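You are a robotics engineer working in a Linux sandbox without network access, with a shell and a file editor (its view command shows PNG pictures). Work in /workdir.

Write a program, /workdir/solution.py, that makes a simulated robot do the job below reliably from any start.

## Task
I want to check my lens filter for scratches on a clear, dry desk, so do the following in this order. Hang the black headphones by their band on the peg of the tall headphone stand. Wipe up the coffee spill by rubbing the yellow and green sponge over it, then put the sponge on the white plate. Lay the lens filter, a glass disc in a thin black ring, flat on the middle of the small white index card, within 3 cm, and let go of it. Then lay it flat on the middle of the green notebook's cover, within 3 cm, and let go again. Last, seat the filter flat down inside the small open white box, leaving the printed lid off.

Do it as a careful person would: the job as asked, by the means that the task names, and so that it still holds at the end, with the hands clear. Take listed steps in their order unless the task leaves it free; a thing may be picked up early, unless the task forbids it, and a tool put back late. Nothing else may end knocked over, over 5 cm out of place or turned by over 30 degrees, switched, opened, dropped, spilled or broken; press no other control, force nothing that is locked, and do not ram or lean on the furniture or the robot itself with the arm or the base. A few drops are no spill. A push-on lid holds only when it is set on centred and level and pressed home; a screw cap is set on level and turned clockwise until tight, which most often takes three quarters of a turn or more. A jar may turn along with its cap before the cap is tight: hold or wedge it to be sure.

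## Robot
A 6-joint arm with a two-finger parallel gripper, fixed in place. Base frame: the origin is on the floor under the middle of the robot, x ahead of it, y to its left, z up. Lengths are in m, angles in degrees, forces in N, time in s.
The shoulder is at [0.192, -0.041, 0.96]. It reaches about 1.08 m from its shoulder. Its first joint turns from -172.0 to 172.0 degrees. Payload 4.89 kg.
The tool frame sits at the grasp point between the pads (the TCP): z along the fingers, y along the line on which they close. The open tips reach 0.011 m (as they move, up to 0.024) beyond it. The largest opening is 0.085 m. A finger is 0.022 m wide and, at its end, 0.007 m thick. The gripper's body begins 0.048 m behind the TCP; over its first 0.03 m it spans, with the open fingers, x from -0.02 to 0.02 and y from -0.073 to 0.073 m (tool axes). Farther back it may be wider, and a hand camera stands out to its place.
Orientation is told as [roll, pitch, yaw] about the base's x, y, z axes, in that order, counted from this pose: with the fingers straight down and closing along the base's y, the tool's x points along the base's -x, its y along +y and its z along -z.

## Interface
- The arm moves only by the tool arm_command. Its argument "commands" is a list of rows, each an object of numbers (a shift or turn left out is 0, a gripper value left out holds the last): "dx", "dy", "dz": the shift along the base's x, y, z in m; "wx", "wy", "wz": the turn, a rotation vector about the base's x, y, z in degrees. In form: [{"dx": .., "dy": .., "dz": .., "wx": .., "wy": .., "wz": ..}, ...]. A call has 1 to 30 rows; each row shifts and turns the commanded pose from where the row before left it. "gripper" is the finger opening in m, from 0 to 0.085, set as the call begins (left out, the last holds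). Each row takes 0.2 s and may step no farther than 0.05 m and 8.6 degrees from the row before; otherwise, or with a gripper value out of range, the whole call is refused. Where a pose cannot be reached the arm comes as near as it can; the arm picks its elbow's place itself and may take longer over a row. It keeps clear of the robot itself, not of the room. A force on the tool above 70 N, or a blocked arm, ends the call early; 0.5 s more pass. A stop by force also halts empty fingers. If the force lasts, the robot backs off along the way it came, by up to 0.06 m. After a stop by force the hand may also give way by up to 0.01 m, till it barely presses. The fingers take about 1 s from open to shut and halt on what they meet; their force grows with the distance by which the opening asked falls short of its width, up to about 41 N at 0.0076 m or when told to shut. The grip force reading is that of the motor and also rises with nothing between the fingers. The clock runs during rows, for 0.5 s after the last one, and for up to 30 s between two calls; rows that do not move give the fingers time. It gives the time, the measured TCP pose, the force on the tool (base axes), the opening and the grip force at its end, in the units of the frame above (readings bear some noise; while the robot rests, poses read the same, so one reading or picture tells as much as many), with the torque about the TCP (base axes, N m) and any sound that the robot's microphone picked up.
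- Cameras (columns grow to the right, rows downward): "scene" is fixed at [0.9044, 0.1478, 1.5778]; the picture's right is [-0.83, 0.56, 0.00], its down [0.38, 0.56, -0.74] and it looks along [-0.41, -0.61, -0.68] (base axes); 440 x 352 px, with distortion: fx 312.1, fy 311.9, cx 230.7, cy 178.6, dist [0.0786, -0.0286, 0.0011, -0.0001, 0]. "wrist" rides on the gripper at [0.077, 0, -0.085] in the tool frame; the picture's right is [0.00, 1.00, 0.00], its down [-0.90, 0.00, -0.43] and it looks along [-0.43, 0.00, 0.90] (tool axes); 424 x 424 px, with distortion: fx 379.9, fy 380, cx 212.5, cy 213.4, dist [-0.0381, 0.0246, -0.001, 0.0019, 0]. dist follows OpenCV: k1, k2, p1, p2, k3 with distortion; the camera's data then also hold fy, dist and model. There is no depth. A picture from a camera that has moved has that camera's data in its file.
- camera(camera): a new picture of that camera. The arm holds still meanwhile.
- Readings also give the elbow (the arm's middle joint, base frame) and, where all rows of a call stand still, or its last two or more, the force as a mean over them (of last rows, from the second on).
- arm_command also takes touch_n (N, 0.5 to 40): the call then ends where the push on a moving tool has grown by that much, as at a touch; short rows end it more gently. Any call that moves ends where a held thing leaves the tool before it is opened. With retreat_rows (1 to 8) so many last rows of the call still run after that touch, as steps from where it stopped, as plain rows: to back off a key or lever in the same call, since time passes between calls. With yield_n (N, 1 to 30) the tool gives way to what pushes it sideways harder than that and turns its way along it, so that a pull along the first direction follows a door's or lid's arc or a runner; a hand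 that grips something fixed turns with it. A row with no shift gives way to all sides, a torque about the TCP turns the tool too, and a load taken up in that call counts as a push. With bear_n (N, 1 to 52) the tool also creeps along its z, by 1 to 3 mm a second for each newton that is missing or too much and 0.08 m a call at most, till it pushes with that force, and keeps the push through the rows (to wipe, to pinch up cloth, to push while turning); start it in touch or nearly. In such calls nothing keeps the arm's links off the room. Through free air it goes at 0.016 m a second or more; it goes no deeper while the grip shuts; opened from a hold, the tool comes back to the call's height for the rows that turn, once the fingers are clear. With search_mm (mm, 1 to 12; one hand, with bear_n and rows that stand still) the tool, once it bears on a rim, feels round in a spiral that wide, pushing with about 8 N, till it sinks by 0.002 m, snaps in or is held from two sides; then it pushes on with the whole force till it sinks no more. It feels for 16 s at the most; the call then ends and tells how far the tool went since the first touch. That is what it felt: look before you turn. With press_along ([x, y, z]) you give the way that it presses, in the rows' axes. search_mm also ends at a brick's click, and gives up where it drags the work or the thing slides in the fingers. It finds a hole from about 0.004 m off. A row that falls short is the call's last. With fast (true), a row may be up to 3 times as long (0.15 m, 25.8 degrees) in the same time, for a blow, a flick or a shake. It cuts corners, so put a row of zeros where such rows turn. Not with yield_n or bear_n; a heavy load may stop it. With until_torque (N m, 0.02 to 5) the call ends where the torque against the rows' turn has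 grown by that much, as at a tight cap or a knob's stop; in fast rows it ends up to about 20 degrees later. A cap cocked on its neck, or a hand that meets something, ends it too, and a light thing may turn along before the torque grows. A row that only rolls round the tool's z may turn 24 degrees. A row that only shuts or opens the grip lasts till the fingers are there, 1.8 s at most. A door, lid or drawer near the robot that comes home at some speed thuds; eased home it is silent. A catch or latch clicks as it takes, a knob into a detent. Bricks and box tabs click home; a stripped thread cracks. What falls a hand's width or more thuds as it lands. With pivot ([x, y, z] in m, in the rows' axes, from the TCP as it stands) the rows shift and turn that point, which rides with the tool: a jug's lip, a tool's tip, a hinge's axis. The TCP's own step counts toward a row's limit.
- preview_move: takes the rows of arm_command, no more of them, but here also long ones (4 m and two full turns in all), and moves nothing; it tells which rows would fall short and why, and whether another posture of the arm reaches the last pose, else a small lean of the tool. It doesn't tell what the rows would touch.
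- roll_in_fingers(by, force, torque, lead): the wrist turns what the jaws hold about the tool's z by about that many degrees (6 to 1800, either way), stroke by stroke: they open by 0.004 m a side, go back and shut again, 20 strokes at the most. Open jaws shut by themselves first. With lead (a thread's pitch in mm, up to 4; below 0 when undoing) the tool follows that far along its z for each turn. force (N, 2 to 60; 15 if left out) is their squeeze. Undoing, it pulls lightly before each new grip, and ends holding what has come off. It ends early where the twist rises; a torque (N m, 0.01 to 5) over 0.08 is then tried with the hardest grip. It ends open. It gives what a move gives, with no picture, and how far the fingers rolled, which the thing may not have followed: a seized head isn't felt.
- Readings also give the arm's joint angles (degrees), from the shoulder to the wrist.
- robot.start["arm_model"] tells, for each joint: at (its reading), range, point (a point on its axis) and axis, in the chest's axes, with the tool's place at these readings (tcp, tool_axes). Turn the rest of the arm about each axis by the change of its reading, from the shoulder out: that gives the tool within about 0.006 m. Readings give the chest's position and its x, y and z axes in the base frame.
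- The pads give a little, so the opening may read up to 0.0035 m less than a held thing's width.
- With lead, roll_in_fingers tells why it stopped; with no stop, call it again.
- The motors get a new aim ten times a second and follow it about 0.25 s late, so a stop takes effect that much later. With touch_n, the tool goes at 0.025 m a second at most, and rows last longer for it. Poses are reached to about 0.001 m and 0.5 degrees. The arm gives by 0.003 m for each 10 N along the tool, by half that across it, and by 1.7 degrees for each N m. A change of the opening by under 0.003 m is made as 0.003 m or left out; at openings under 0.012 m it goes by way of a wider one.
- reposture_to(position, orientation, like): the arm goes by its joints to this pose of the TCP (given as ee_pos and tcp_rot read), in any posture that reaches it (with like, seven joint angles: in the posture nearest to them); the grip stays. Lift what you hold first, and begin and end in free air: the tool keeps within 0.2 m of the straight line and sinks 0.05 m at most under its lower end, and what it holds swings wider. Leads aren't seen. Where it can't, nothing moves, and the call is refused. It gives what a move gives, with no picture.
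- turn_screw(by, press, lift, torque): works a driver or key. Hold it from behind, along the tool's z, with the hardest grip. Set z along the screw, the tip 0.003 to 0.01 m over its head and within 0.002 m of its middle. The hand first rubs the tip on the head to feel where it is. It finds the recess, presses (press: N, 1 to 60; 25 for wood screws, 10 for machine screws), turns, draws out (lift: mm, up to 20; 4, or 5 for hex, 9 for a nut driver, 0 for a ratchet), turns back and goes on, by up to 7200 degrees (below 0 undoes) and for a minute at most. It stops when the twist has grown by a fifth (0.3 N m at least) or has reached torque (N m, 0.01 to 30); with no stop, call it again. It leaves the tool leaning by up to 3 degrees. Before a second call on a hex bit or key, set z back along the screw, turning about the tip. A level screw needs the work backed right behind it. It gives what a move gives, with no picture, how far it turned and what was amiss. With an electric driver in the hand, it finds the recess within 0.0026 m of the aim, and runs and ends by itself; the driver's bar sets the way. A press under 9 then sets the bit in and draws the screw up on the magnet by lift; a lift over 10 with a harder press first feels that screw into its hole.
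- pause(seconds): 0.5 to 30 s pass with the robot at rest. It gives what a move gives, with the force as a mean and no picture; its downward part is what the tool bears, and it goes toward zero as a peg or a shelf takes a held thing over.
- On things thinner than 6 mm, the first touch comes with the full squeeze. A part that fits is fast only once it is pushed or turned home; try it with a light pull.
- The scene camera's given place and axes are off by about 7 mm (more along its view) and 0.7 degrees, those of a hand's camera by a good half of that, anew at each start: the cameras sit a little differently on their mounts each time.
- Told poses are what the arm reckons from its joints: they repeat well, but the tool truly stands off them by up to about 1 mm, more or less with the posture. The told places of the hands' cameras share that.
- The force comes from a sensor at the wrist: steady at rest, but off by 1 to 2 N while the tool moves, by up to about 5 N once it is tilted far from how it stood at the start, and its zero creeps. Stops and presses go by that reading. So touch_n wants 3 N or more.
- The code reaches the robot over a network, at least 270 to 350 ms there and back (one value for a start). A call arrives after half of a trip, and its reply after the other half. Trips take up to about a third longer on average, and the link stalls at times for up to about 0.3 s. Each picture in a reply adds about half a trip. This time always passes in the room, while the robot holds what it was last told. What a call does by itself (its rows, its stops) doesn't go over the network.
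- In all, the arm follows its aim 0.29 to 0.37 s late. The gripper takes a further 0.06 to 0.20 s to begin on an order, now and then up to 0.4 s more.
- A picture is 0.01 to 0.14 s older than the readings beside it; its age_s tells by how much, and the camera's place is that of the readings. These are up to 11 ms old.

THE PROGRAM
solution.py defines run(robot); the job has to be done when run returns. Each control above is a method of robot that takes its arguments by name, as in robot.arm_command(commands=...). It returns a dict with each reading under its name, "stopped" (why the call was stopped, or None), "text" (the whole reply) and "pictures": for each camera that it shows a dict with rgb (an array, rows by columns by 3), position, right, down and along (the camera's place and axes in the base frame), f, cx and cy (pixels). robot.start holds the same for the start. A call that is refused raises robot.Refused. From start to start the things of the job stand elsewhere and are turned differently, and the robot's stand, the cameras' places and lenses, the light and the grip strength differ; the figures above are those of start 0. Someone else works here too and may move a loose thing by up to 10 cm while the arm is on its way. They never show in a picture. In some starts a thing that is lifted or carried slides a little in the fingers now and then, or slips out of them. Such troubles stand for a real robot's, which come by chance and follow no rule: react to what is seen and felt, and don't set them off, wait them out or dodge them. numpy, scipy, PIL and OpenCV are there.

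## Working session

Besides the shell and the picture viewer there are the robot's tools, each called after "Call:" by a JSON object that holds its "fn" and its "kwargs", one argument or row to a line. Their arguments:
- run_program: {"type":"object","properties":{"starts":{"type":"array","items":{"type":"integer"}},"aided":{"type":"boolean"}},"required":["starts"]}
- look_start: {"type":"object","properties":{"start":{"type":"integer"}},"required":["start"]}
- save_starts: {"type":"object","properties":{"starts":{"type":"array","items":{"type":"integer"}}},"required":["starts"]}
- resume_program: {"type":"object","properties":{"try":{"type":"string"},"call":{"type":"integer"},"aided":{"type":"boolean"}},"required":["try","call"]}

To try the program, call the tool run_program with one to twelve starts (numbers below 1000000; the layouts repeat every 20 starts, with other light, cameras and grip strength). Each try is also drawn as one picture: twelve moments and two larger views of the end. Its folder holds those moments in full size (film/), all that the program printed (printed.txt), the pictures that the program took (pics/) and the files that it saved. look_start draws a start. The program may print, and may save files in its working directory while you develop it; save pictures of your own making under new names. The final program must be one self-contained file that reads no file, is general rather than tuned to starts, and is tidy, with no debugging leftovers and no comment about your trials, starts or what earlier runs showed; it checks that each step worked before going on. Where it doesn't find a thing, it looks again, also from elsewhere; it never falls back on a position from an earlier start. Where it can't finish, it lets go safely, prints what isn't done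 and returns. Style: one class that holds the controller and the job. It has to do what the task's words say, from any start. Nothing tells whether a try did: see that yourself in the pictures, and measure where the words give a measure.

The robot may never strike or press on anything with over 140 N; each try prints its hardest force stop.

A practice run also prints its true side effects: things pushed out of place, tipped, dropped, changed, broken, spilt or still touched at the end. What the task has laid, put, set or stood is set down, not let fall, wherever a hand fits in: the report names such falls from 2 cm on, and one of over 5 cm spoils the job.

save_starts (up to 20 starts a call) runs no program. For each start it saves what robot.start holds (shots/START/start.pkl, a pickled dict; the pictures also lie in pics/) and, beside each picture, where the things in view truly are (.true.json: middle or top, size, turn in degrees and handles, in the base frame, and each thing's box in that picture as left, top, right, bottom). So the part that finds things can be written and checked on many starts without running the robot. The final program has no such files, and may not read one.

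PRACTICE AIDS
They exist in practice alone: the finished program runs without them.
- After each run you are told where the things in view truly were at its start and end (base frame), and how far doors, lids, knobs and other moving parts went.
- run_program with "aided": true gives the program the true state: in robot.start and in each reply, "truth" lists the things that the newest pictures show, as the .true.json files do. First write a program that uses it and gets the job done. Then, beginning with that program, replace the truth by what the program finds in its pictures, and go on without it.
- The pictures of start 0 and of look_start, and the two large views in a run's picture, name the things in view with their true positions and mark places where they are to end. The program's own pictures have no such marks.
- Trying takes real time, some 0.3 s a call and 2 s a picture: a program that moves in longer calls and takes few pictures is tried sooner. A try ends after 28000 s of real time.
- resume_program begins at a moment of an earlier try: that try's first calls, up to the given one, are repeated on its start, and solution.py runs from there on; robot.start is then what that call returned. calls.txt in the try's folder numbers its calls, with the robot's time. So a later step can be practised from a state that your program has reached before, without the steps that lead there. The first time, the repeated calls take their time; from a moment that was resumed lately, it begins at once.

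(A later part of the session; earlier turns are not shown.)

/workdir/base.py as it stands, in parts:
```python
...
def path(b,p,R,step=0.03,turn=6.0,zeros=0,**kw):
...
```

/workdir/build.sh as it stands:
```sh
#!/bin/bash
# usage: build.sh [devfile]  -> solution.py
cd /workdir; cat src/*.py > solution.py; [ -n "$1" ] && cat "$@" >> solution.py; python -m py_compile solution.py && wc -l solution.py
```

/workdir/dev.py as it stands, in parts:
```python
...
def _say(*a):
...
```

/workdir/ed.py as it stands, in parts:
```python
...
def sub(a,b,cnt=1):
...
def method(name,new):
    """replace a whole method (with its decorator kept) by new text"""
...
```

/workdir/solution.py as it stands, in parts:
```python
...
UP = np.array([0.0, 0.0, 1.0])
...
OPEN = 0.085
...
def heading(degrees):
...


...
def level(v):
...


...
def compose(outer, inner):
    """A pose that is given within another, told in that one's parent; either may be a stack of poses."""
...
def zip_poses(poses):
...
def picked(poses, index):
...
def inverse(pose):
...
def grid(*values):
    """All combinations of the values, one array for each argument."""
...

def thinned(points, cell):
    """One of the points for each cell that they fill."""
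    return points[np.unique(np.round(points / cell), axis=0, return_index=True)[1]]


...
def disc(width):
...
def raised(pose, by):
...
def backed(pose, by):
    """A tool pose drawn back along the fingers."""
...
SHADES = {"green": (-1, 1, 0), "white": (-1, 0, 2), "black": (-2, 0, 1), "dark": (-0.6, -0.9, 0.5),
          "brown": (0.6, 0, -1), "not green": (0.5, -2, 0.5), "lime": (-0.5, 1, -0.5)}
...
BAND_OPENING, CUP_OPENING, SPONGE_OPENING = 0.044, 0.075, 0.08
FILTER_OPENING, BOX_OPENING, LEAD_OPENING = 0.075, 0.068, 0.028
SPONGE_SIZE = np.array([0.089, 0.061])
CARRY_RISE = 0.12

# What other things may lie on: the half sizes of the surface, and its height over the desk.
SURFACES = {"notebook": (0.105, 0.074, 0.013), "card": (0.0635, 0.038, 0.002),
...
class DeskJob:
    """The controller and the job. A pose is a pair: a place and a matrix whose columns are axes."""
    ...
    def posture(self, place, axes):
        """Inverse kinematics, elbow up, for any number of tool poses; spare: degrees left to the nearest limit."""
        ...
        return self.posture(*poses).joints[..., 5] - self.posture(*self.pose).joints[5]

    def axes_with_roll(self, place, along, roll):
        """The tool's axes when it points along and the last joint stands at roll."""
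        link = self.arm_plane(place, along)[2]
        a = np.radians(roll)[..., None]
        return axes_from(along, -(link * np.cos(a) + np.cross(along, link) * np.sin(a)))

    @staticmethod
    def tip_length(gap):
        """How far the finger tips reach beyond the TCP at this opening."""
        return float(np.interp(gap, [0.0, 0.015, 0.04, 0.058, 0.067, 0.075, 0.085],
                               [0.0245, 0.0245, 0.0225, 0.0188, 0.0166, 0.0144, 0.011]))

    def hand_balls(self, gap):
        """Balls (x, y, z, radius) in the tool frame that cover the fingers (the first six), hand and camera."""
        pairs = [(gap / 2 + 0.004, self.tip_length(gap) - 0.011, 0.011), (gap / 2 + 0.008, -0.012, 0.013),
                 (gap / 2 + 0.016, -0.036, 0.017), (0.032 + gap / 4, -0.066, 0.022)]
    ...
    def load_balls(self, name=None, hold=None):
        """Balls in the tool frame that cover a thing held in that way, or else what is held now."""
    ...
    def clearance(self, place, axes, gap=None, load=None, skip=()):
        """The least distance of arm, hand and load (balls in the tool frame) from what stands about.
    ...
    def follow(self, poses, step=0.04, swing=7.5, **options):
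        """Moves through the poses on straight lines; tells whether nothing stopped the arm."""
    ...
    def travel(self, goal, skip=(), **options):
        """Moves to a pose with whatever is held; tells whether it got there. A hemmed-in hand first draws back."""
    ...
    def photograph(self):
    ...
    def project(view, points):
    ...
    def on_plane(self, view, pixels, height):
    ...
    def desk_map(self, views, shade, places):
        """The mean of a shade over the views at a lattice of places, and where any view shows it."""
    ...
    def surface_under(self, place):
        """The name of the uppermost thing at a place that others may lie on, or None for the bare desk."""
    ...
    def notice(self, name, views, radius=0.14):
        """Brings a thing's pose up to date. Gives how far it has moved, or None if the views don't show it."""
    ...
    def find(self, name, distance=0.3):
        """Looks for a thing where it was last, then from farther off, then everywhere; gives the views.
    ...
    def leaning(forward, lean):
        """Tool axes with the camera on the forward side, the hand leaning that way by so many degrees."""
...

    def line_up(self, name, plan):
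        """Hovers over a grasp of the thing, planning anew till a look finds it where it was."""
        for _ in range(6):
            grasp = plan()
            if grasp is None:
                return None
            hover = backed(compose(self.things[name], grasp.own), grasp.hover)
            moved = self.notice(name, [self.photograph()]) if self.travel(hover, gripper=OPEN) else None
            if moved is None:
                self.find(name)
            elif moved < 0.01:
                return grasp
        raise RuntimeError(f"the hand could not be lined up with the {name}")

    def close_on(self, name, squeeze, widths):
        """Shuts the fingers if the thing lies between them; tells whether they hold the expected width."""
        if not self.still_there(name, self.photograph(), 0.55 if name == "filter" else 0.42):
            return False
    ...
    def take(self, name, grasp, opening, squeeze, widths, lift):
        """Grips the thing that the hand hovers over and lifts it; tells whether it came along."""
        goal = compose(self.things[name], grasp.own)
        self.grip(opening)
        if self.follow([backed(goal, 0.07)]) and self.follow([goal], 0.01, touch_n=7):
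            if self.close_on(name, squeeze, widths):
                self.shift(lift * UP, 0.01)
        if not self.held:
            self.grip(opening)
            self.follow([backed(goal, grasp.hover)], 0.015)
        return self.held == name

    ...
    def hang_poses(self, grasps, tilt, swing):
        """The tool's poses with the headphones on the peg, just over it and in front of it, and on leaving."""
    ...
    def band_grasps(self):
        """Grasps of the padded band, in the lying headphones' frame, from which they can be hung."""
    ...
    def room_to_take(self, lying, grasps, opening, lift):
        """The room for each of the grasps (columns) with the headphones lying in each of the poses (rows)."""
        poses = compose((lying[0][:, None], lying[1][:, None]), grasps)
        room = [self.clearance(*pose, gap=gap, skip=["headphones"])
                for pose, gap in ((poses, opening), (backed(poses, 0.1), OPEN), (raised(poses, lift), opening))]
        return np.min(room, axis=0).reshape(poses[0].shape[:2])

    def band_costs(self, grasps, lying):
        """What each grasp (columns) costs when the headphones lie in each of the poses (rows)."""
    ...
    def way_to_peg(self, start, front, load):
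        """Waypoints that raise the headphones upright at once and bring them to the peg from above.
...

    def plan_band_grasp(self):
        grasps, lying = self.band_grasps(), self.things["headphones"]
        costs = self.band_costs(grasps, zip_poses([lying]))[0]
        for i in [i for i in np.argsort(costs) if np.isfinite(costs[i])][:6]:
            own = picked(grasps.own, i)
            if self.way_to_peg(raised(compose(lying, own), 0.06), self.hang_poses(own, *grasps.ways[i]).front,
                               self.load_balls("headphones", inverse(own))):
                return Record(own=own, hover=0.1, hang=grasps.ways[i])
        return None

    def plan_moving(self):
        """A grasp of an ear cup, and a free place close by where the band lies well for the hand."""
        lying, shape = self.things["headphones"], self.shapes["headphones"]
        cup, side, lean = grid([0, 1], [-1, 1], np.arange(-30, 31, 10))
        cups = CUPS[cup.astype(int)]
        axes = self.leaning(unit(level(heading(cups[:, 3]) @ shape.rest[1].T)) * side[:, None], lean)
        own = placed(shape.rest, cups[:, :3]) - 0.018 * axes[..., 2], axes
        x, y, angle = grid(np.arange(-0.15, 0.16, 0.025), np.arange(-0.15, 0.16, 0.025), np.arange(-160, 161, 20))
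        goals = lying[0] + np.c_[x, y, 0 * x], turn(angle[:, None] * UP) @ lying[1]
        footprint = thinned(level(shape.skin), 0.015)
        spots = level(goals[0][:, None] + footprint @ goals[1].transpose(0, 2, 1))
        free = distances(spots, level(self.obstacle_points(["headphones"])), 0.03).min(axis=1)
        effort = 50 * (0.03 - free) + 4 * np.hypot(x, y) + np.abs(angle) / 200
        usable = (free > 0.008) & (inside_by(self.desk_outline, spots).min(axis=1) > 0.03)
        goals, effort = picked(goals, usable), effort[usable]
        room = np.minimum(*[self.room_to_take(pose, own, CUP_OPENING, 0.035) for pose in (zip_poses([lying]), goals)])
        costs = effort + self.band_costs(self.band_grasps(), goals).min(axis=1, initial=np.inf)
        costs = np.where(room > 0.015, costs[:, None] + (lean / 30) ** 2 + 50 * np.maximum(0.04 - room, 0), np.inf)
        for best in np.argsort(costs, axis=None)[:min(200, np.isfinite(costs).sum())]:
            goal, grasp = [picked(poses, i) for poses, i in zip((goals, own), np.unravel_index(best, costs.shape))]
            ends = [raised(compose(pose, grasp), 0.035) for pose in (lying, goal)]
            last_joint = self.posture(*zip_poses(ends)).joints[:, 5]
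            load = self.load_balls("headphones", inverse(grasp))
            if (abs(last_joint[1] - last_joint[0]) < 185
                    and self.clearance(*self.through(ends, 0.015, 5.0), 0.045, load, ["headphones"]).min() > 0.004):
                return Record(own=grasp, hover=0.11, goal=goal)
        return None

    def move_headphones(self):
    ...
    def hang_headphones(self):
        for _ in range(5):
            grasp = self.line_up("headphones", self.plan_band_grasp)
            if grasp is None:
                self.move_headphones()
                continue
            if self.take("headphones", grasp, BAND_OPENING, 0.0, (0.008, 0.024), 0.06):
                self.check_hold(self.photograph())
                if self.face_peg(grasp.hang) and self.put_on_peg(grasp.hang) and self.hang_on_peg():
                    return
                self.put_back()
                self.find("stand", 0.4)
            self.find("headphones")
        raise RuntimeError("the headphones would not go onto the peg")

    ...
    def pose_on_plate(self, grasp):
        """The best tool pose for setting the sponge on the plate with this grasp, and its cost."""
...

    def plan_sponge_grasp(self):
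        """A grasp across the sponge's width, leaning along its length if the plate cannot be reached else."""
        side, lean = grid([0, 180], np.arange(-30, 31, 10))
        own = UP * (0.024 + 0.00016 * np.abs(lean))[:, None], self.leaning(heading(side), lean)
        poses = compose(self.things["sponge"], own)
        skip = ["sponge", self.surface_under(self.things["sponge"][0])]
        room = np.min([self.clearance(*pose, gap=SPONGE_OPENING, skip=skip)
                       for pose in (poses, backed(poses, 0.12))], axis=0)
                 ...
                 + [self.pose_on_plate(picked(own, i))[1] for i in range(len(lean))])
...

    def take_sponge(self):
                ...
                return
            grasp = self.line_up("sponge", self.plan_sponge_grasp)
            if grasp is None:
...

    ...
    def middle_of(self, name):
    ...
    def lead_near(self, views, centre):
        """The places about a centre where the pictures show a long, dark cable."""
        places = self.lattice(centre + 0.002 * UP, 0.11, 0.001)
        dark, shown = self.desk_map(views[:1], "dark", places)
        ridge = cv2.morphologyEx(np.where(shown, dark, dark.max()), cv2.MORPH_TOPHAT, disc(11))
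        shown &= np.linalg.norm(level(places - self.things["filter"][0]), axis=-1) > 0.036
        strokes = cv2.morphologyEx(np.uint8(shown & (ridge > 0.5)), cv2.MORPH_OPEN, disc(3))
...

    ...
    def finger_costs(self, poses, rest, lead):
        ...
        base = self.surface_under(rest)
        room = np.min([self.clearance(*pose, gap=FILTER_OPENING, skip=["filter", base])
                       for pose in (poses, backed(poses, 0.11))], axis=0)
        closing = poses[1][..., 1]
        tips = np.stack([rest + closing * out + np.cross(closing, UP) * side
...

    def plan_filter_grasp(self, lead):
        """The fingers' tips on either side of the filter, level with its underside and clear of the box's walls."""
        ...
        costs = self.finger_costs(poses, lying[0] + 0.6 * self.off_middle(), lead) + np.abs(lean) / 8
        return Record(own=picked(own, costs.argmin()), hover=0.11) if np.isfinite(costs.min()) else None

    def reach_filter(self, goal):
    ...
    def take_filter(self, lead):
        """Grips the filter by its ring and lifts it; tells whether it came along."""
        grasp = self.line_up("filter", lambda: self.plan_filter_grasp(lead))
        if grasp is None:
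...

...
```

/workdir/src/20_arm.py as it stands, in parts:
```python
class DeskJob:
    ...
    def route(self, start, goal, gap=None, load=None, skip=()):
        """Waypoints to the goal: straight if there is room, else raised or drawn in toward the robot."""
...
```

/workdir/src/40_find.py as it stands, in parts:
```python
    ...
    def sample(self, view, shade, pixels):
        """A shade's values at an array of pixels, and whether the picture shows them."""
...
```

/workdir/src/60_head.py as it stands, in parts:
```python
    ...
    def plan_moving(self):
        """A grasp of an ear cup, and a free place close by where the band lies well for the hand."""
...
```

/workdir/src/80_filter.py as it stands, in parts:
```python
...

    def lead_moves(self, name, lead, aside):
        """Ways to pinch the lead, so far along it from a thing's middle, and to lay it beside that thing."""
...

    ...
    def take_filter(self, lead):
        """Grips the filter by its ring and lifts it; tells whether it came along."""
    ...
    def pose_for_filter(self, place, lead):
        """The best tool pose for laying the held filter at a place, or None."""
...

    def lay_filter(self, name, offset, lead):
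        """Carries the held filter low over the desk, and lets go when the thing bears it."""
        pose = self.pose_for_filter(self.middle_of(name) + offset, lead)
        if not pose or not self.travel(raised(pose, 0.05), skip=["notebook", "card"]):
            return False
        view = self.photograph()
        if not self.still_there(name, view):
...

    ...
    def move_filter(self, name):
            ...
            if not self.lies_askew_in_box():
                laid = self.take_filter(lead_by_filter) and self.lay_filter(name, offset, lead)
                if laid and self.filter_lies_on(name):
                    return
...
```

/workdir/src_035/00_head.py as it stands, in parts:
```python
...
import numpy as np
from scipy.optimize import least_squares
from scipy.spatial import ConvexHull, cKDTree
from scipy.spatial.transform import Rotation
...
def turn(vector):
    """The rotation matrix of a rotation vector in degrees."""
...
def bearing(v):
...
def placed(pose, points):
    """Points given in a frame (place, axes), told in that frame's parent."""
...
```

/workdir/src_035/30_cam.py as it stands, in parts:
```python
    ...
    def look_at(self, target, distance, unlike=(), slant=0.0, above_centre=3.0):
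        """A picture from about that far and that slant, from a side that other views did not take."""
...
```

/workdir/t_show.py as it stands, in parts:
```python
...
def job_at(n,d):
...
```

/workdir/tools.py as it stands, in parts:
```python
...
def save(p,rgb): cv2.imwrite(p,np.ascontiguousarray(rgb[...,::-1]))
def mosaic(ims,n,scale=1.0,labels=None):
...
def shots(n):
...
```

View /workdir/tmp/a.png

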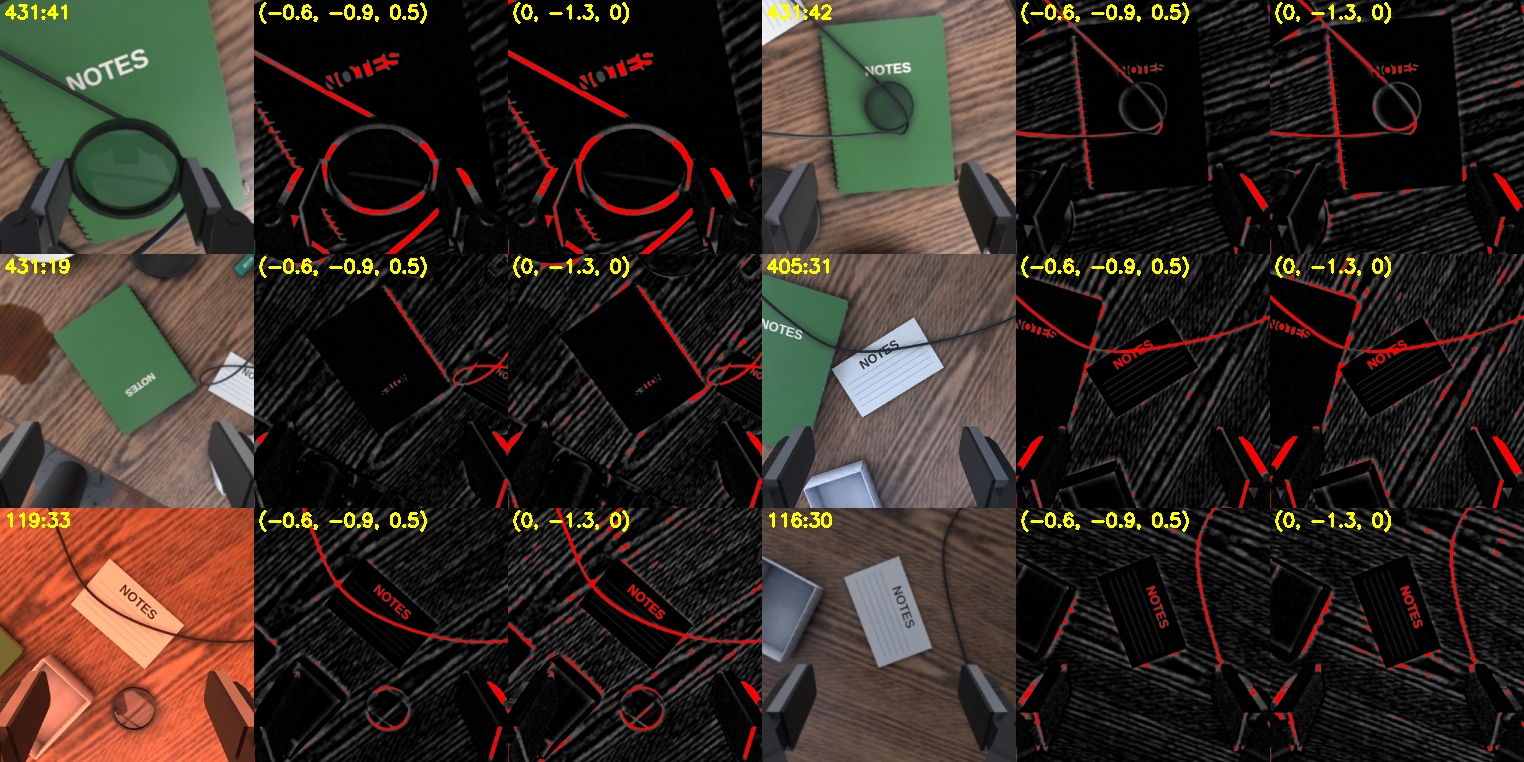

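```bash
cd /workdir && cp solution.py tmp/sol_old.py && cat > tmp/e3.py <<'EOF'
import sys; sys.path.insert(0,'/workdir')
from ed import *
# ---- hover heights shared by the planners and line_up; planners give ranked candidates
sub('CARRY_RISE = 0.12\n','CARRY_RISE = 0.12\nHOVER = {"headphones": 0.1, "sponge": 0.12, "filter": 0.11}\n')
sub('''def thinned(points, cell):''','''def cheapest(costs, count):
    """The flat indices of so many of the finite costs, from the lowest on."""
    return np.argsort(costs, axis=None)[:min(count, np.isfinite(costs).sum())]


def thinned(points, cell):''')
method('line_up','''
    def line_up(self, name, plan):
        """Hovers over the first planned grasp that it can get to, planning anew till the thing stays put."""
        for _ in range(6):
            grasp = moved = None
            for grasp in itertools.islice(plan(), 6):
                if self.travel(backed(compose(self.things[name], grasp.own), HOVER[name]), gripper=OPEN):
                    moved = self.notice(name, [self.photograph()])
                    break
            if grasp is None:
                return None
            if moved is None:
                self.find(name)
            elif moved < 0.01:
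                return grasp
        raise RuntimeError(f"the hand could not be lined up with the {name}")
''')
sub('''    def line_up(self, name, plan):''','''    def room_for_grasps(self, name, poses, opening, skip=()):
        """The room for the hand at each of the grasps of a thing, and wide open on hovering over them."""
        return np.minimum(self.clearance(*poses, gap=opening, skip=[name, *skip]),
                          self.clearance(*backed(poses, HOVER[name]), gap=OPEN, skip=[name, *skip]))

    def line_up(self, name, plan):''')
sub('''            self.follow([backed(goal, grasp.hover)], 0.015)
        return self.held == name''','''            self.follow([backed(goal, HOVER[name])], 0.015)
        return self.held == name''')
sub('''            self.follow([backed(goal, grasp.hover)], 0.015)
        return bool(self.held)''','''            self.follow([backed(goal, HOVER["filter"])], 0.015)
        return bool(self.held)''')
sub('''        room = [self.clearance(*pose, gap=gap, skip=["headphones"])
                for pose, gap in ((poses, opening), (backed(poses, 0.1), OPEN), (raised(poses, lift), opening))]
        return np.min(room, axis=0).reshape(poses[0].shape[:2])
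''','''        lifted = self.clearance(*raised(poses, lift), gap=opening, skip=["headphones"])
        return np.minimum(self.room_for_grasps("headphones", poses, opening), lifted).reshape(poses[0].shape[:2])
''')
method('plan_band_grasp','''
    def plan_band_grasps(self):
        """Grasps of the band from which there is a way to the peg, the best first."""
        grasps, lying = self.band_grasps(), self.things["headphones"]
        for i in cheapest(self.band_costs(grasps, zip_poses([lying])), 6):
            own = picked(grasps.own, i)
            if self.way_to_peg(raised(compose(lying, own), 0.06), self.hang_poses(own, *grasps.ways[i]).front,
                               self.load_balls("headphones", inverse(own))):
                yield Record(own=own, hang=grasps.ways[i])
''')
sub('self.line_up("headphones", self.plan_band_grasp)','self.line_up("headphones", self.plan_band_grasps)')
sub('"""A grasp of an ear cup, and a free place close by where the band lies well for the hand."""','"""Grasps of an ear cup, each with a free place close by where the band lies well for the hand."""')
sub('''        for best in np.argsort(costs, axis=None)[:min(200, np.isfinite(costs).sum())]:
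            goal, grasp = [picked(poses, i) for poses, i in zip((goals, own), np.unravel_index(best, costs.shape))]
''','''        offered = set()
        for row, column in zip(*np.unravel_index(cheapest(costs, 200), costs.shape)):
            goal, grasp = picked(goals, row), picked(own, column)
''')
sub('''            if (abs(last_joint[1] - last_joint[0]) < 185
''','''            if (column not in offered and abs(last_joint[1] - last_joint[0]) < 185
''')
sub('''                return Record(own=grasp, hover=0.11, goal=goal)
        return None
''','''                offered.add(column)
                yield Record(own=grasp, goal=goal)
''')
method('plan_sponge_grasp','''
    def plan_sponge_grasps(self):
        """Grasps across the sponge's width, leaning along its length if the plate cannot be reached else."""
        side, lean = grid([0, 180], np.arange(-30, 31, 10))
        own = UP * (0.024 + 0.00016 * np.abs(lean))[:, None], self.leaning(heading(side), lean)
        poses = compose(self.things["sponge"], own)
        room = self.room_for_grasps("sponge", poses, SPONGE_OPENING, [self.surface_under(self.things["sponge"][0])])
        costs = ((lean / 25) ** 2 + 50 * np.maximum(0.02 - room, 0) + np.abs(self.posture(*poses).joints[:, 5]) / 400
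                 + [self.pose_on_plate(picked(own, i))[1] for i in range(len(lean))])
        return [Record(own=picked(own, i)) for i in cheapest(np.where(room > 0.001, costs, np.inf), 6)]
''')
sub('self.line_up("sponge", self.plan_sponge_grasp)','self.line_up("sponge", self.plan_sponge_grasps)')
sub('''        room = np.min([self.clearance(*pose, gap=FILTER_OPENING, skip=["filter", base])
                       for pose in (poses, backed(poses, 0.11))], axis=0)
''','''        room = self.room_for_grasps("filter", poses, FILTER_OPENING, [base])
''')
sub('def plan_filter_grasp(self, lead):','def plan_filter_grasps(self, lead):')
sub('self.plan_filter_grasp(lead)','self.plan_filter_grasps(lead)')
sub('''        return Record(own=picked(own, costs.argmin()), hover=0.11) if np.isfinite(costs.min()) else None
''','''        return [Record(own=picked(own, i)) for i in cheapest(costs, 6)]
''')
# ---- the lead
method('shaded','''
    def shaded(self, view, shade):
        """A picture in one of the shades, or as "ridge": how much darker a pixel is than both its sides."""
        if shade == "ridge" and shade not in view.maps:
            view.maps[shade] = np.maximum(*[cv2.morphologyEx(gain * self.shaded(view, dark), cv2.MORPH_TOPHAT, disc(15))
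                                            for dark, gain in (("dark", 1.0), ("not green", 0.7))])
        elif shade not in view.maps:
            logs = np.log(cv2.GaussianBlur(np.float32(view.rgb), (0, 0), 0.7) + 12)
            view.maps[shade] = logs @ np.float32(SHADES[shade])
        return view.maps[shade]
''')
sub('''    @staticmethod
    def shaded(self''','''    def shaded(self''')
sub('''        dark, shown = self.desk_map(views[:1], "dark", places)
        ridge = cv2.morphologyEx(np.where(shown, dark, dark.max()), cv2.MORPH_TOPHAT, disc(11))
''','''        ridge, shown = self.desk_map(views[:1], "ridge", places)
''')
EOF
python tmp/e3.py && ./build.sh && cat > tmp/t_cmp.py <<'EOF'
import sys,glob,importlib.util; sys.path.insert(0,'/workdir'); sys.path.insert(0,'/workdir/tmp')
from t_show import *
import sol_old as O
ims=[];L=[]
for dr in sorted(sum([glob.glob(f'/workdir/runs/{r}_start*') for r in sys.argv[1:]],[])):
    D=shots(dr); out=[]
    for k,d in enumerate(D):
        if 'find<free_place_on' not in d['who']: continue
        j=job_at(dr,d); v=d['view']; p=j.on_plane(v,[v.matrix[:2,2]],j.desk)[0]
        name=min(('card','notebook','box'),key=lambda n:np.linalg.norm(S.level(j.things[n][0]-p)))
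        if name=='box': continue
        m=j.middle_of(name); a=O.DeskJob.lead_near(j,[v],m); b=j.lead_near([v],m)
        f=lambda l:(round(np.linalg.norm(S.level(l-m),axis=1).min()*1000) if len(l) else 999,len(l))
        fa,fb=f(a),f(b)
        if abs(min(fa[0],60)-min(fb[0],60))>2:
            out.append(f'{k}:{name[:4]} {fa} {fb}'); im=v.rgb.copy()
            for l,c in((a,(0,0,255)),(b,(255,0,0))):
                for x in j.project(v,l)[::(1 if c[0]==0 else 3)]: cv2.circle(im,(int(x[0]),int(x[1])),0,c,-1)
            ims.append(im); L.append(f'{dr[-3:]}:{k}')
    if out: print(dr.split('/')[-1],out)
if ims: save('tmp/a.png',mosaic(ims[:15],5,0.7,L[:15]))
EOF
python tmp/t_cmp.py 015 017 029 035 036
```

```text
1744 solution.py
029_start279 ['31:card (999, 0) (39, 145)']
035_start411 ['41:card (22, 482) (18, 649)']
036_start415 ['29:card (999, 0) (50, 160)']
036_start419 ['36:card (999, 0) (49, 147)']
```

View /workdir/tmp/a.png

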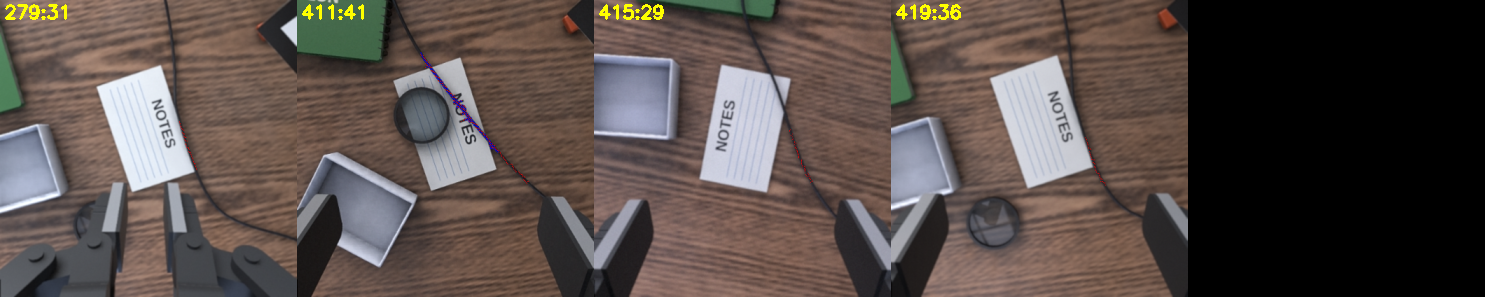

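```bash
cd /workdir && grep -n "" runs/036_start431/calls.txt | sed -n '120,135p' | cut -c1-160
```

```text
120:120 334.7 s arm_command
121:121 335.0 s camera
122:122 337.5 s arm_command
123:123 337.9 s camera
124:124 340.2 s arm_command
125:125 340.5 s camera
126:126 344.4 s arm_command
127:127 344.8 s camera
128:128 347.2 s arm_command
129:129 348.5 s arm_command
130:130 351.2 s arm_command
131:131 353.1 s arm_command
132:132 354.3 s arm_command
133:133 354.6 s camera
134:134 356.9 s arm_command
135:135 359.1 s arm_command
```

```bash
cd /workdir && cat > tmp/e4.py <<'EOF'
import sys; sys.path.insert(0,'/workdir')
from ed import *
sub('from scipy.optimize import least_squares\n','from scipy import ndimage\nfrom scipy.optimize import least_squares\n')
sub('''    def lead_moves(self, name, lead, aside):''','''    def lead_height(self, start, end, cell=0.002):
        """How high over the desk the lead stands between two places, where three pictures agree on it."""
        ahead, views = level(end - start), []
        steps = np.mgrid[0:np.linalg.norm(ahead) + cell:cell, -0.055:0.055:cell, 0.03:0.15:cell]
        way = placed((level(start) + UP * self.desk, turn(UP * bearing(ahead))), np.moveaxis(steps, 0, -1))
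        sightings = np.zeros(way.shape[:3], int)
        for _ in range(3):
            view = self.look_at(way.mean(axis=(0, 1, 2)), 0.36, views, above_centre=8.0)
            if view:
                views.append(view)
                ridge, shown = self.sample(view, "ridge", self.project(view, way.reshape(len(way), -1, 3)))
                sightings += (shown & (ridge > 0.3)).reshape(sightings.shape)
        pieces = [steps[(slice(None), *box)].reshape(3, -1)
                  for box in ndimage.find_objects(ndimage.label(sightings == 3, np.ones((3, 3, 3)))[0])]
        return max([piece[2].max() for piece in pieces if np.linalg.norm(np.ptp(piece, axis=1)) > 0.03], default=0.0)

    def lead_moves(self, name, lead, aside):''')
sub('''    def lay_filter(self, name, offset, lead):
        """Carries the held filter low over the desk, and lets go when the thing bears it."""
        pose = self.pose_for_filter(self.middle_of(name) + offset, lead)
        if not pose or not self.travel(raised(pose, 0.05), skip=["notebook", "card"]):
            return False
''','''    def carry_filter(self, pose, over):
        """Brings the held filter over a pose, as low as the lead, standing so high over the desk, allows."""
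        height = self.desk + over + 0.04
        for place, axes in (self.pose, pose) if height > self.place[2] else ():
            if self.held:
                self.travel((level(place) + UP * height, axes), skip=["notebook", "card"])
        return self.held and self.travel(raised(pose, 0.05), skip=["notebook", "card"])

    def lay_filter(self, name, offset, lead, over):
        """Carries the held filter to a thing, and lets go when that bears it."""
        pose = self.pose_for_filter(self.middle_of(name) + offset, lead)
        if not pose or not self.carry_filter(pose, over):
            return False
''')
sub('''                laid = self.take_filter(lead_by_filter) and self.lay_filter(name, offset, lead)
''','''                over = self.lead_height(self.things["filter"][0], self.middle_of(name) + offset)
                laid = self.take_filter(lead_by_filter) and self.lay_filter(name, offset, lead, over)
''')
EOF
python tmp/e4.py && cat >> dev.py <<'EOF'
_lh = DeskJob.lead_height
def _lh2(self, a, b):
    h = _lh(self, a, b); _say('  lead_height', round(float(h), 3), list(np.round(a, 4)), list(np.round(b, 4))); return h
DeskJob.lead_height = _lh2
EOF
./build.sh && python - <<'EOF'
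import sys,time; sys.path.insert(0,'/workdir')
from t_show import *
dr='/workdir/runs/036_start431'; D=shots(dr); j=job_at(dr,D[39]); it=iter([D[k]['view'] for k in (37,38,39)])
j.look_at=lambda *a,**k: next(it)
t=time.time(); print(j.lead_height(j.things['filter'][0],j.middle_of('notebook')),time.time()-t)
for n in ('036_start417','036_start423'):
    n='/workdir/runs/'+n; d=shots(n)[15]; j=job_at(n,d); t=time.time()
    for g in j.plan_moving(): print(j.route(j.pose,S.backed(S.compose(j.things['headphones'],g.own),.1),S.OPEN) is not None,end=' ')
    print(time.time()-t)
EOF
./build.sh dev.py
```

```text
1770 solution.py
0.068 0.1257317066192627
True True True True True True True True 3.182109832763672
True True True True True True True True 2.680386543273926
1826 solution.py
```

Call:
{"fn": "run_program", "kwargs": {
  "starts": [431,451,471,423,417,425,437,443],
  "aided": true
}}

```text
start 431: the program ran to its end; ended at 455 s after 187 calls; force stops 0; side effects: none; picture: runs/037_start431/film.png
truly, at the start (base frame, m): headphones middle [0.149, -0.824, 0.802], turned -135.0 degrees; headphone stand top [0.634, -0.506, 1.036], turned -135.0 degrees; sponge middle [0.657, -0.008, 0.776]; side plate middle [0.738, -0.336, 0.77], turned 133.0 degrees; lens filter middle [0.04, -0.615, 0.763], turned 54.0 degrees; index card middle [0.354, -0.594, 0.761], turned -135.0 degrees; notebook middle [0.457, -0.399, 0.766], turned 110.0 degrees; lens box top [0.233, -0.549, 0.764], turned 89.0 degrees
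truly, at the end (base frame, m): headphones middle [0.618, -0.491, 0.94], turned -140.0 degrees; headphone stand top [0.634, -0.506, 1.036], turned -135.0 degrees; sponge middle [0.738, -0.34, 0.782]; side plate middle [0.738, -0.336, 0.77], turned 133.0 degrees; lens filter middle [0.233, -0.549, 0.767], turned 113.0 degrees; index card middle [0.354, -0.594, 0.761], turned -135.0 degrees; notebook middle [0.457, -0.399, 0.766], turned 110.0 degrees; lens box top [0.233, -0.549, 0.764], turned 89.0 degrees; filter box middle [0.233, -0.549, 0.775], turned 89.0 degrees; headphone lead middle [0.312, -0.749, 0.797]; escape key middle [-0.002, -0.728, 0.795], slid to -0.0 (shut 0.0, open 0.004); backtick key middle [-0.022, -0.715, 0.792], slid to -0.0 (shut 0.0, open 0.004); headphone stand middle [0.636, -0.509, 0.901], turned -135.0 degrees; function one key middle [-0.015, -0.748, 0.795], slid to -0.0 (shut 0.0, open 0.004); tab key middle [-0.04, -0.709, 0.79], slid to -0.0 (shut 0.0, open 0.004); one key middle [-0.032, -0.731, 0.792], slid to -0.0 (shut 0.0, open 0.004)
truly, parts that move: microphone turns from -90 (shut) to 90 (open) degrees: -0 at the start, -0 to -0 on the way, -0 at the end; function five key slides from 0 (shut) to 4 (open) mm: -0 at the start, -0 to -0 on the way, -0 at the end; function four key slides from 0 (shut) to 4 (open) mm: -0 at the start, -0 to -0 on the way, -0 at the end; function six key slides from 0 (shut) to 4 (open) mm: -0 at the start, -0 to -0 on the way, -0 at the end; function three key slides from 0 (shut) to 4 (open) mm: -0 at the start, -0 to -0 on the way, -0 at the end; function seven key slides from 0 (shut) to 4 (open) mm: -0 at the start, -0 to -0 on the way, -0 at the end; curved monitor turns from -8 (shut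) to 14 (open) degrees: -0 at the start, -0 to -0 on the way, -0 at the end; monitor swivel turns from -15 (shut) to 15 (open) degrees: 0 at the start, 0 to 0 on the way, 0 at the end
All steps are done.

start 451: the program ran to its end; ended at 452 s after 189 calls; force stops 0; side effects: none; picture: runs/037_start451/film.png
truly, at the start (base frame, m): headphones middle [0.149, -0.824, 0.802], turned -135.0 degrees; headphone stand top [0.634, -0.506, 1.036], turned -135.0 degrees; sponge middle [0.657, -0.008, 0.776]; side plate middle [0.738, -0.336, 0.77], turned 133.0 degrees; lens filter middle [0.04, -0.615, 0.763], turned 54.0 degrees; index card middle [0.354, -0.594, 0.761], turned -135.0 degrees; notebook middle [0.457, -0.399, 0.766], turned 110.0 degrees; lens box top [0.233, -0.549, 0.764], turned 89.0 degrees
truly, at the end (base frame, m): headphones middle [0.617, -0.49, 0.94], turned -140.0 degrees; headphone stand top [0.634, -0.506, 1.036], turned -135.0 degrees; sponge middle [0.738, -0.338, 0.782]; side plate middle [0.738, -0.336, 0.77], turned 133.0 degrees; lens filter middle [0.233, -0.55, 0.767], turned 135.0 degrees; index card middle [0.354, -0.594, 0.761], turned -134.0 degrees; notebook middle [0.457, -0.399, 0.766], turned 110.0 degrees; lens box top [0.233, -0.549, 0.764], turned 89.0 degrees; filter box middle [0.233, -0.549, 0.775], turned 89.0 degrees; headphone lead middle [0.314, -0.746, 0.798]; memory stick middle [0.528, -0.674, 0.764], turned -123.0 degrees; escape key middle [-0.002, -0.728, 0.795], slid to -0.0 (shut 0.0, open 0.004); backtick key middle [-0.022, -0.715, 0.792], slid to -0.0 (shut 0.0, open 0.004); headphone stand middle [0.636, -0.509, 0.901], turned -135.0 degrees; function one key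 middle [-0.015, -0.748, 0.795], slid to -0.0 (shut 0.0, open 0.004); tab key middle [-0.04, -0.709, 0.79], slid to -0.0 (shut 0.0, open 0.004)
truly, parts that move: function five key slides from 0 (shut) to 4 (open) mm: -0 at the start, -0 to -0 on the way, -0 at the end; function four key slides from 0 (shut) to 4 (open) mm: -0 at the start, -0 to -0 on the way, -0 at the end; function six key slides from 0 (shut) to 4 (open) mm: -0 at the start, -0 to -0 on the way, -0 at the end; function three key slides from 0 (shut) to 4 (open) mm: -0 at the start, -0 to -0 on the way, -0 at the end; function seven key slides from 0 (shut) to 4 (open) mm: -0 at the start, -0 to -0 on the way, -0 at the end; curved monitor turns from -8 (shut) to 14 (open) degrees: -0 at the start, -0 to -0 on the way, -0 at the end; escape key slides from 0 (shut) to 4 (open) mm: -0 at the start, -0 to -0 on the way, -0 at the end; function one key slides from 0 (shut) to 4 (open) mm: -0 at the start, -0 to -0 on the way, -0 at the end
All steps are done.

start 471: the program ran to its end; ended at 457 s after 188 calls; force stops 0; side effects: none; picture: runs/037_start471/film.png
truly, at the start (base frame, m): headphones middle [0.149, -0.824, 0.802], turned -135.0 degrees; sponge middle [0.657, -0.008, 0.776]; side plate middle [0.738, -0.336, 0.77], turned 133.0 degrees; lens filter middle [0.04, -0.615, 0.763], turned 54.0 degrees; index card middle [0.354, -0.594, 0.761], turned -135.0 degrees; notebook middle [0.457, -0.399, 0.766], turned 110.0 degrees; lens box top [0.233, -0.549, 0.764], turned 89.0 degrees
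truly, at the end (base frame, m): headphones middle [0.617, -0.49, 0.94], turned -139.0 degrees; sponge middle [0.74, -0.339, 0.782]; side plate middle [0.738, -0.336, 0.77], turned 133.0 degrees; lens filter middle [0.232, -0.55, 0.767], turned 142.0 degrees; index card middle [0.354, -0.594, 0.761], turned -135.0 degrees; notebook middle [0.457, -0.399, 0.766], turned 110.0 degrees; lens box top [0.233, -0.549, 0.764], turned 89.0 degrees; filter box middle [0.233, -0.549, 0.775], turned 89.0 degrees; headphone lead middle [0.312, -0.75, 0.796]; escape key middle [-0.002, -0.728, 0.795], slid to -0.0 (shut 0.0, open 0.004); backtick key middle [-0.022, -0.715, 0.792], slid to -0.0 (shut 0.0, open 0.004); headphone stand middle [0.636, -0.509, 0.901], turned -135.0 degrees; function one key middle [-0.015, -0.748, 0.795], slid to -0.0 (shut 0.0, open 0.004); tab key middle [-0.04, -0.709, 0.79], slid to -0.0 (shut 0.0, open 0.004); one key middle [-0.032, -0.731, 0.792], slid to -0.0 (shut 0.0, open 0.004); caps lock key middle [-0.057, -0.701, 0.788], slid to -0.0 (shut 0.0, open 0.004)
truly, parts that move: microphone turns from -90 (shut) to 90 (open) degrees: -0 at the start, -0 to -0 on the way, -0 at the end; function five key slides from 0 (shut) to 4 (open) mm: -0 at the start, -0 to -0 on the way, -0 at the end; function four key slides from 0 (shut) to 4 (open) mm: -0 at the start, -0 to -0 on the way, -0 at the end; function six key slides from 0 (shut) to 4 (open) mm: -0 at the start, -0 to -0 on the way, -0 at the end; function three key slides from 0 (shut) to 4 (open) mm: -0 at the start, -0 to -0 on the way, -0 at the end; function seven key slides from 0 (shut) to 4 (open) mm: -0 at the start, -0 to -0 on the way, -0 at the end; function two key slides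 from 0 (shut) to 4 (open) mm: -0 at the start, -0 to -0 on the way, -0 at the end; curved monitor turns from -8 (shut) to 14 (open) degrees: -0 at the start, -0 to -0 on the way, -0 at the end
All steps are done.

start 423: the program ran to its end; ended at 512 s after 221 calls; force stops 0; side effects: none; picture: runs/037_start423/film.png
truly, at the start (base frame, m): headphones middle [0.113, -0.93, 0.802], turned -135.0 degrees; headphone stand top [0.598, -0.612, 1.036], turned -135.0 degrees; sponge middle [0.709, -0.138, 0.776]; side plate middle [0.709, -0.438, 0.77], turned 145.0 degrees; lens filter middle [0.084, -0.684, 0.763], turned 118.0 degrees; index card middle [0.318, -0.7, 0.761], turned -135.0 degrees; notebook middle [0.384, -0.517, 0.766], turned 138.0 degrees; lens box top [0.224, -0.636, 0.764], turned -123.0 degrees; filter box middle [0.224, -0.636, 0.775], turned -123.0 degrees
truly, at the end (base frame, m): headphones middle [0.578, -0.592, 0.94], turned -139.0 degrees; headphone stand top [0.598, -0.612, 1.036], turned -135.0 degrees; sponge middle [0.711, -0.44, 0.782]; side plate middle [0.709, -0.438, 0.77], turned 145.0 degrees; lens filter middle [0.224, -0.636, 0.767], turned -147.0 degrees; index card middle [0.319, -0.7, 0.761], turned -134.0 degrees; notebook middle [0.384, -0.517, 0.766], turned 138.0 degrees; lens box top [0.224, -0.636, 0.764], turned -123.0 degrees; filter box middle [0.224, -0.636, 0.775], turned -123.0 degrees; headphone lead middle [0.277, -0.86, 0.796]; memory stick middle [0.529, -0.743, 0.764], turned -148.0 degrees; headphone stand middle [0.601, -0.615, 0.901], turned -135.0 degrees; card and stick reader middle [0.526, -0.874, 0.773], turned -135.0 degrees
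truly, parts that move: curved monitor turns from -8 (shut) to 14 (open) degrees: -0 at the start, -0 to -0 on the way, -0 at the end; caps lock key slides from 0 (shut) to 4 (open) mm: -0 at the start, -0 to -0 on the way, -0 at the end; shift key slides from 0 (shut) to 4 (open) mm: -0 at the start, -0 to -0 on the way, -0 at the end; monitor swivel turns from -15 (shut) to 15 (open) degrees: 0 at the start, 0 to 0 on the way, 0 at the end; space key slides from 0 (shut) to 4 (open) mm: -0 at the start, -0 to -0 on the way, -0 at the end; escape key slides from 0 (shut) to 4 (open) mm: -0 at the start, -0 to -0 on the way, -0 at the end; function one key slides from 0 (shut) to 4 (open) mm: -0 at the start, -0 to -0 on the way, -0 at the end; function two key slides from 0 (shut) to 4 (open) mm: -0 at the start, -0 to -0 on the way, -0 at the end
All steps are done.

start 417: the program ran to its end; ended at 470 s after 202 calls; force stops 0; side effects: none; picture: runs/037_start417/film.png
truly, at the start (base frame, m): headphones middle [0.113, -0.93, 0.802], turned -135.0 degrees; headphone stand top [0.598, -0.612, 1.036], turned -135.0 degrees; sponge middle [0.636, -0.184, 0.776]; side plate middle [0.735, -0.424, 0.77], turned -135.0 degrees; lens filter middle [0.057, -0.679, 0.763], turned -135.0 degrees; index card middle [0.318, -0.7, 0.761], turned -135.0 degrees; notebook middle [0.354, -0.495, 0.766], turned -135.0 degrees; lens box top [0.17, -0.594, 0.764], turned -135.0 degrees; filter box middle [0.17, -0.594, 0.775], turned -135.0 degrees
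truly, at the end (base frame, m): headphones middle [0.578, -0.592, 0.94], turned -138.0 degrees; headphone stand top [0.598, -0.612, 1.036], turned -135.0 degrees; sponge middle [0.735, -0.424, 0.782]; side plate middle [0.735, -0.424, 0.77], turned -135.0 degrees; lens filter middle [0.169, -0.594, 0.767], turned -20.0 degrees; index card middle [0.318, -0.7, 0.761], turned -135.0 degrees; notebook middle [0.354, -0.495, 0.766], turned -135.0 degrees; lens box top [0.17, -0.594, 0.764], turned -135.0 degrees; filter box middle [0.17, -0.594, 0.775], turned -135.0 degrees; headphone lead middle [0.257, -0.84, 0.792]; memory stick middle [0.529, -0.743, 0.764], turned -148.0 degrees; shift key middle [-0.111, -0.8, 0.787], slid to -0.0 (shut 0.0, open 0.004); headphone stand middle [0.601, -0.615, 0.901], turned -135.0 degrees
truly, parts that move: shift key slides from 0 (shut) to 4 (open) mm: -0 at the start, -0 to -0 on the way, -0 at the end; space key slides from 0 (shut) to 4 (open) mm: -0 at the start, -0 to -0 on the way, -0 at the end; curved monitor turns from -8 (shut) to 14 (open) degrees: -0 at the start, -0 to -0 on the way, -0 at the end; escape key slides from 0 (shut) to 4 (open) mm: -0 at the start, -0 to -0 on the way, -0 at the end; function one key slides from 0 (shut) to 4 (open) mm: -0 at the start, -0 to -0 on the way, -0 at the end; function two key slides from 0 (shut) to 4 (open) mm: -0 at the start, -0 to -0 on the way, -0 at the end; function three key slides from 0 (shut) to 4 (open) mm: -0 at the start, -0 to -0 on the way, -0 at the end; backtick key slides from 0 (shut) to 4 (open) mm: -0 at the start, -0 to -0 on the way, -0 at the end
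All steps are done.

start 425: the program ran to its end; ended at 470 s after 203 calls; force stops 0; side effects: none; picture: runs/037_start425/film.png
truly, at the start (base frame, m): headphones middle [0.29, -0.895, 0.802], turned -135.0 degrees; headphone stand top [0.775, -0.577, 1.036], turned -135.0 degrees; sponge middle [0.839, -0.027, 0.776]; side plate middle [0.912, -0.389, 0.77], turned -135.0 degrees; lens filter middle [0.218, -0.655, 0.763], turned -15.0 degrees; index card middle [0.477, -0.646, 0.761], turned -85.0 degrees; notebook middle [0.554, -0.513, 0.766], turned -134.0 degrees; lens box top [0.335, -0.514, 0.764], turned -8.0 degrees; microphone middle [-0.162, -0.762, 1.199], turned to -0.0 degrees (shut -90.0, open 90.0)
truly, at the end (base frame, m): headphones middle [0.759, -0.56, 0.94], turned -138.0 degrees; headphone stand top [0.775, -0.577, 1.036], turned -135.0 degrees; sponge middle [0.915, -0.387, 0.782]; side plate middle [0.912, -0.389, 0.77], turned -135.0 degrees; lens filter middle [0.335, -0.515, 0.767], turned 162.0 degrees; index card middle [0.477, -0.646, 0.761], turned -85.0 degrees; notebook middle [0.554, -0.513, 0.766], turned -134.0 degrees; lens box top [0.335, -0.514, 0.764], turned -8.0 degrees; filter box middle [0.335, -0.514, 0.775], turned -8.0 degrees; headphone lead middle [0.468, -0.819, 0.794]
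truly, parts that move: microphone turns from -90 (shut) to 90 (open) degrees: -0 at the start, -0 to -0 on the way, 0 at the end; caps lock key slides from 0 (shut) to 4 (open) mm: -0 at the start, -0 to -0 on the way, -0 at the end; shift key slides from 0 (shut) to 4 (open) mm: -0 at the start, -0 to -0 on the way, -0 at the end; space key slides from 0 (shut) to 4 (open) mm: -0 at the start, -0 to -0 on the way, -0 at the end; curved monitor turns from -8 (shut) to 14 (open) degrees: -0 at the start, -0 to -0 on the way, -0 at the end; escape key slides from 0 (shut) to 4 (open) mm: -0 at the start, -0 to -0 on the way, -0 at the end; function one key slides from 0 (shut) to 4 (open) mm: -0 at the start, -0 to -0 on the way, -0 at the end; function two key slides from 0 (shut) to 4 (open) mm: -0 at the start, -0 to -0 on the way, -0 at the end
All steps are done.

start 437: the program ran to its end; ended at 469 s after 202 calls; force stops 0; side effects: none; picture: runs/037_start437/film.png
truly, at the start (base frame, m): headphones middle [0.113, -0.93, 0.802], turned -135.0 degrees; headphone stand top [0.598, -0.612, 1.036], turned -135.0 degrees; sponge middle [0.636, -0.184, 0.776]; side plate middle [0.735, -0.424, 0.77], turned -135.0 degrees; lens filter middle [0.057, -0.679, 0.763], turned -135.0 degrees; index card middle [0.318, -0.7, 0.761], turned -135.0 degrees; notebook middle [0.354, -0.495, 0.766], turned -135.0 degrees; lens box top [0.17, -0.594, 0.764], turned -135.0 degrees
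truly, at the end (base frame, m): sponge middle [0.737, -0.425, 0.782]; side plate middle [0.735, -0.424, 0.77], turned -135.0 degrees; lens filter middle [0.169, -0.594, 0.767], turned -25.0 degrees; index card middle [0.318, -0.7, 0.761], turned -135.0 degrees; notebook middle [0.354, -0.495, 0.766], turned -135.0 degrees; lens box top [0.17, -0.594, 0.764], turned -135.0 degrees; filter box middle [0.17, -0.594, 0.775], turned -135.0 degrees; headphone lead middle [0.255, -0.838, 0.791]; escape key middle [-0.037, -0.834, 0.795], slid to -0.0 (shut 0.0, open 0.004); backtick key middle [-0.057, -0.821, 0.792], slid to -0.0 (shut 0.0, open 0.004); tab key middle [-0.075, -0.815, 0.79], slid to -0.0 (shut 0.0, open 0.004); function one key middle [-0.05, -0.854, 0.795], slid to -0.0 (shut 0.0, open 0.004); one key middle [-0.067, -0.837, 0.792], slid to -0.0 (shut 0.0, open 0.004); caps lock key middle [-0.093, -0.807, 0.788], slid to -0.0 (shut 0.0, open 0.004); function two key middle [-0.06, -0.87, 0.795], slid to -0.0 (shut 0.0, open 0.004); q key middle [-0.088, -0.835, 0.79], slid to -0.0 (shut 0.0, open 0.004)
truly, parts that move: escape key slides from 0 (shut) to 4 (open) mm: -0 at the start, -0 to -0 on the way, -0 at the end; function one key slides from 0 (shut) to 4 (open) mm: -0 at the start, -0 to -0 on the way, -0 at the end; function two key slides from 0 (shut) to 4 (open) mm: -0 at the start, -0 to -0 on the way, -0 at the end; function three key slides from 0 (shut) to 4 (open) mm: -0 at the start, -0 to -0 on the way, -0 at the end; backtick key slides from 0 (shut) to 4 (open) mm: -0 at the start, -0 to -0 on the way, -0 at the end; function four key slides from 0 (shut) to 4 (open) mm: -0 at the start, -0 to -0 on the way, -0 at the end; one key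 slides from 0 (shut) to 4 (open) mm: -0 at the start, -0 to -0 on the way, -0 at the end; tab key slides from 0 (shut) to 4 (open) mm: -0 at the start, -0 to -0 on the way, -0 at the end
All steps are done.

start 443: the program ran to its end; ended at 478 s after 201 calls; force stops 0; side effects: none; picture: runs/037_start443/film.png
truly, at the start (base frame, m): headphones middle [0.113, -0.93, 0.802], turned -135.0 degrees; headphone stand top [0.598, -0.612, 1.036], turned -135.0 degrees; sponge middle [0.709, -0.138, 0.776]; side plate middle [0.709, -0.438, 0.77], turned 145.0 degrees; lens filter middle [0.084, -0.684, 0.763], turned 118.0 degrees; index card middle [0.318, -0.7, 0.761], turned -135.0 degrees; notebook middle [0.384, -0.517, 0.766], turned 138.0 degrees; lens box top [0.224, -0.636, 0.764], turned -123.0 degrees
truly, at the end (base frame, m): headphones middle [0.58, -0.594, 0.94], turned -139.0 degrees; headphone stand top [0.598, -0.612, 1.036], turned -135.0 degrees; sponge middle [0.71, -0.439, 0.782]; side plate middle [0.709, -0.438, 0.77], turned 145.0 degrees; lens filter middle [0.224, -0.635, 0.767], turned -117.0 degrees; index card middle [0.319, -0.7, 0.761], turned -134.0 degrees; notebook middle [0.384, -0.517, 0.766], turned 138.0 degrees; lens box top [0.224, -0.636, 0.764], turned -123.0 degrees; filter box middle [0.224, -0.636, 0.775], turned -123.0 degrees; headphone lead middle [0.297, -0.845, 0.797]; memory stick middle [0.493, -0.78, 0.764], turned -123.0 degrees; memory stick middle [0.529, -0.743, 0.764], turned -148.0 degrees; headphone stand middle [0.601, -0.615, 0.901], turned -135.0 degrees; escape key middle [-0.037, -0.834, 0.795], slid to -0.0 (shut 0.0, open 0.004); card and stick reader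 middle [0.526, -0.874, 0.773], turned -135.0 degrees; backtick key middle [-0.057, -0.821, 0.792], slid to -0.0 (shut 0.0, open 0.004)
truly, parts that move: escape key slides from 0 (shut) to 4 (open) mm: -0 at the start, -0 to -0 on the way, -0 at the end; function one key slides from 0 (shut) to 4 (open) mm: -0 at the start, -0 to -0 on the way, -0 at the end; curved monitor turns from -8 (shut) to 14 (open) degrees: -0 at the start, -0 to -0 on the way, -0 at the end; backtick key slides from 0 (shut) to 4 (open) mm: -0 at the start, -0 to -0 on the way, -0 at the end; tab key slides from 0 (shut) to 4 (open) mm: -0 at the start, -0 to -0 on the way, -0 at the end; caps lock key slides from 0 (shut) to 4 (open) mm: -0 at the start, -0 to -0 on the way, -0 at the end; shift key slides from 0 (shut) to 4 (open) mm: -0 at the start, -0 to -0 on the way, -0 at the end; one key slides from 0 (shut) to 4 (open) mm: -0 at the start, -0 to -0 on the way, -0 at the end
All steps are done.
```

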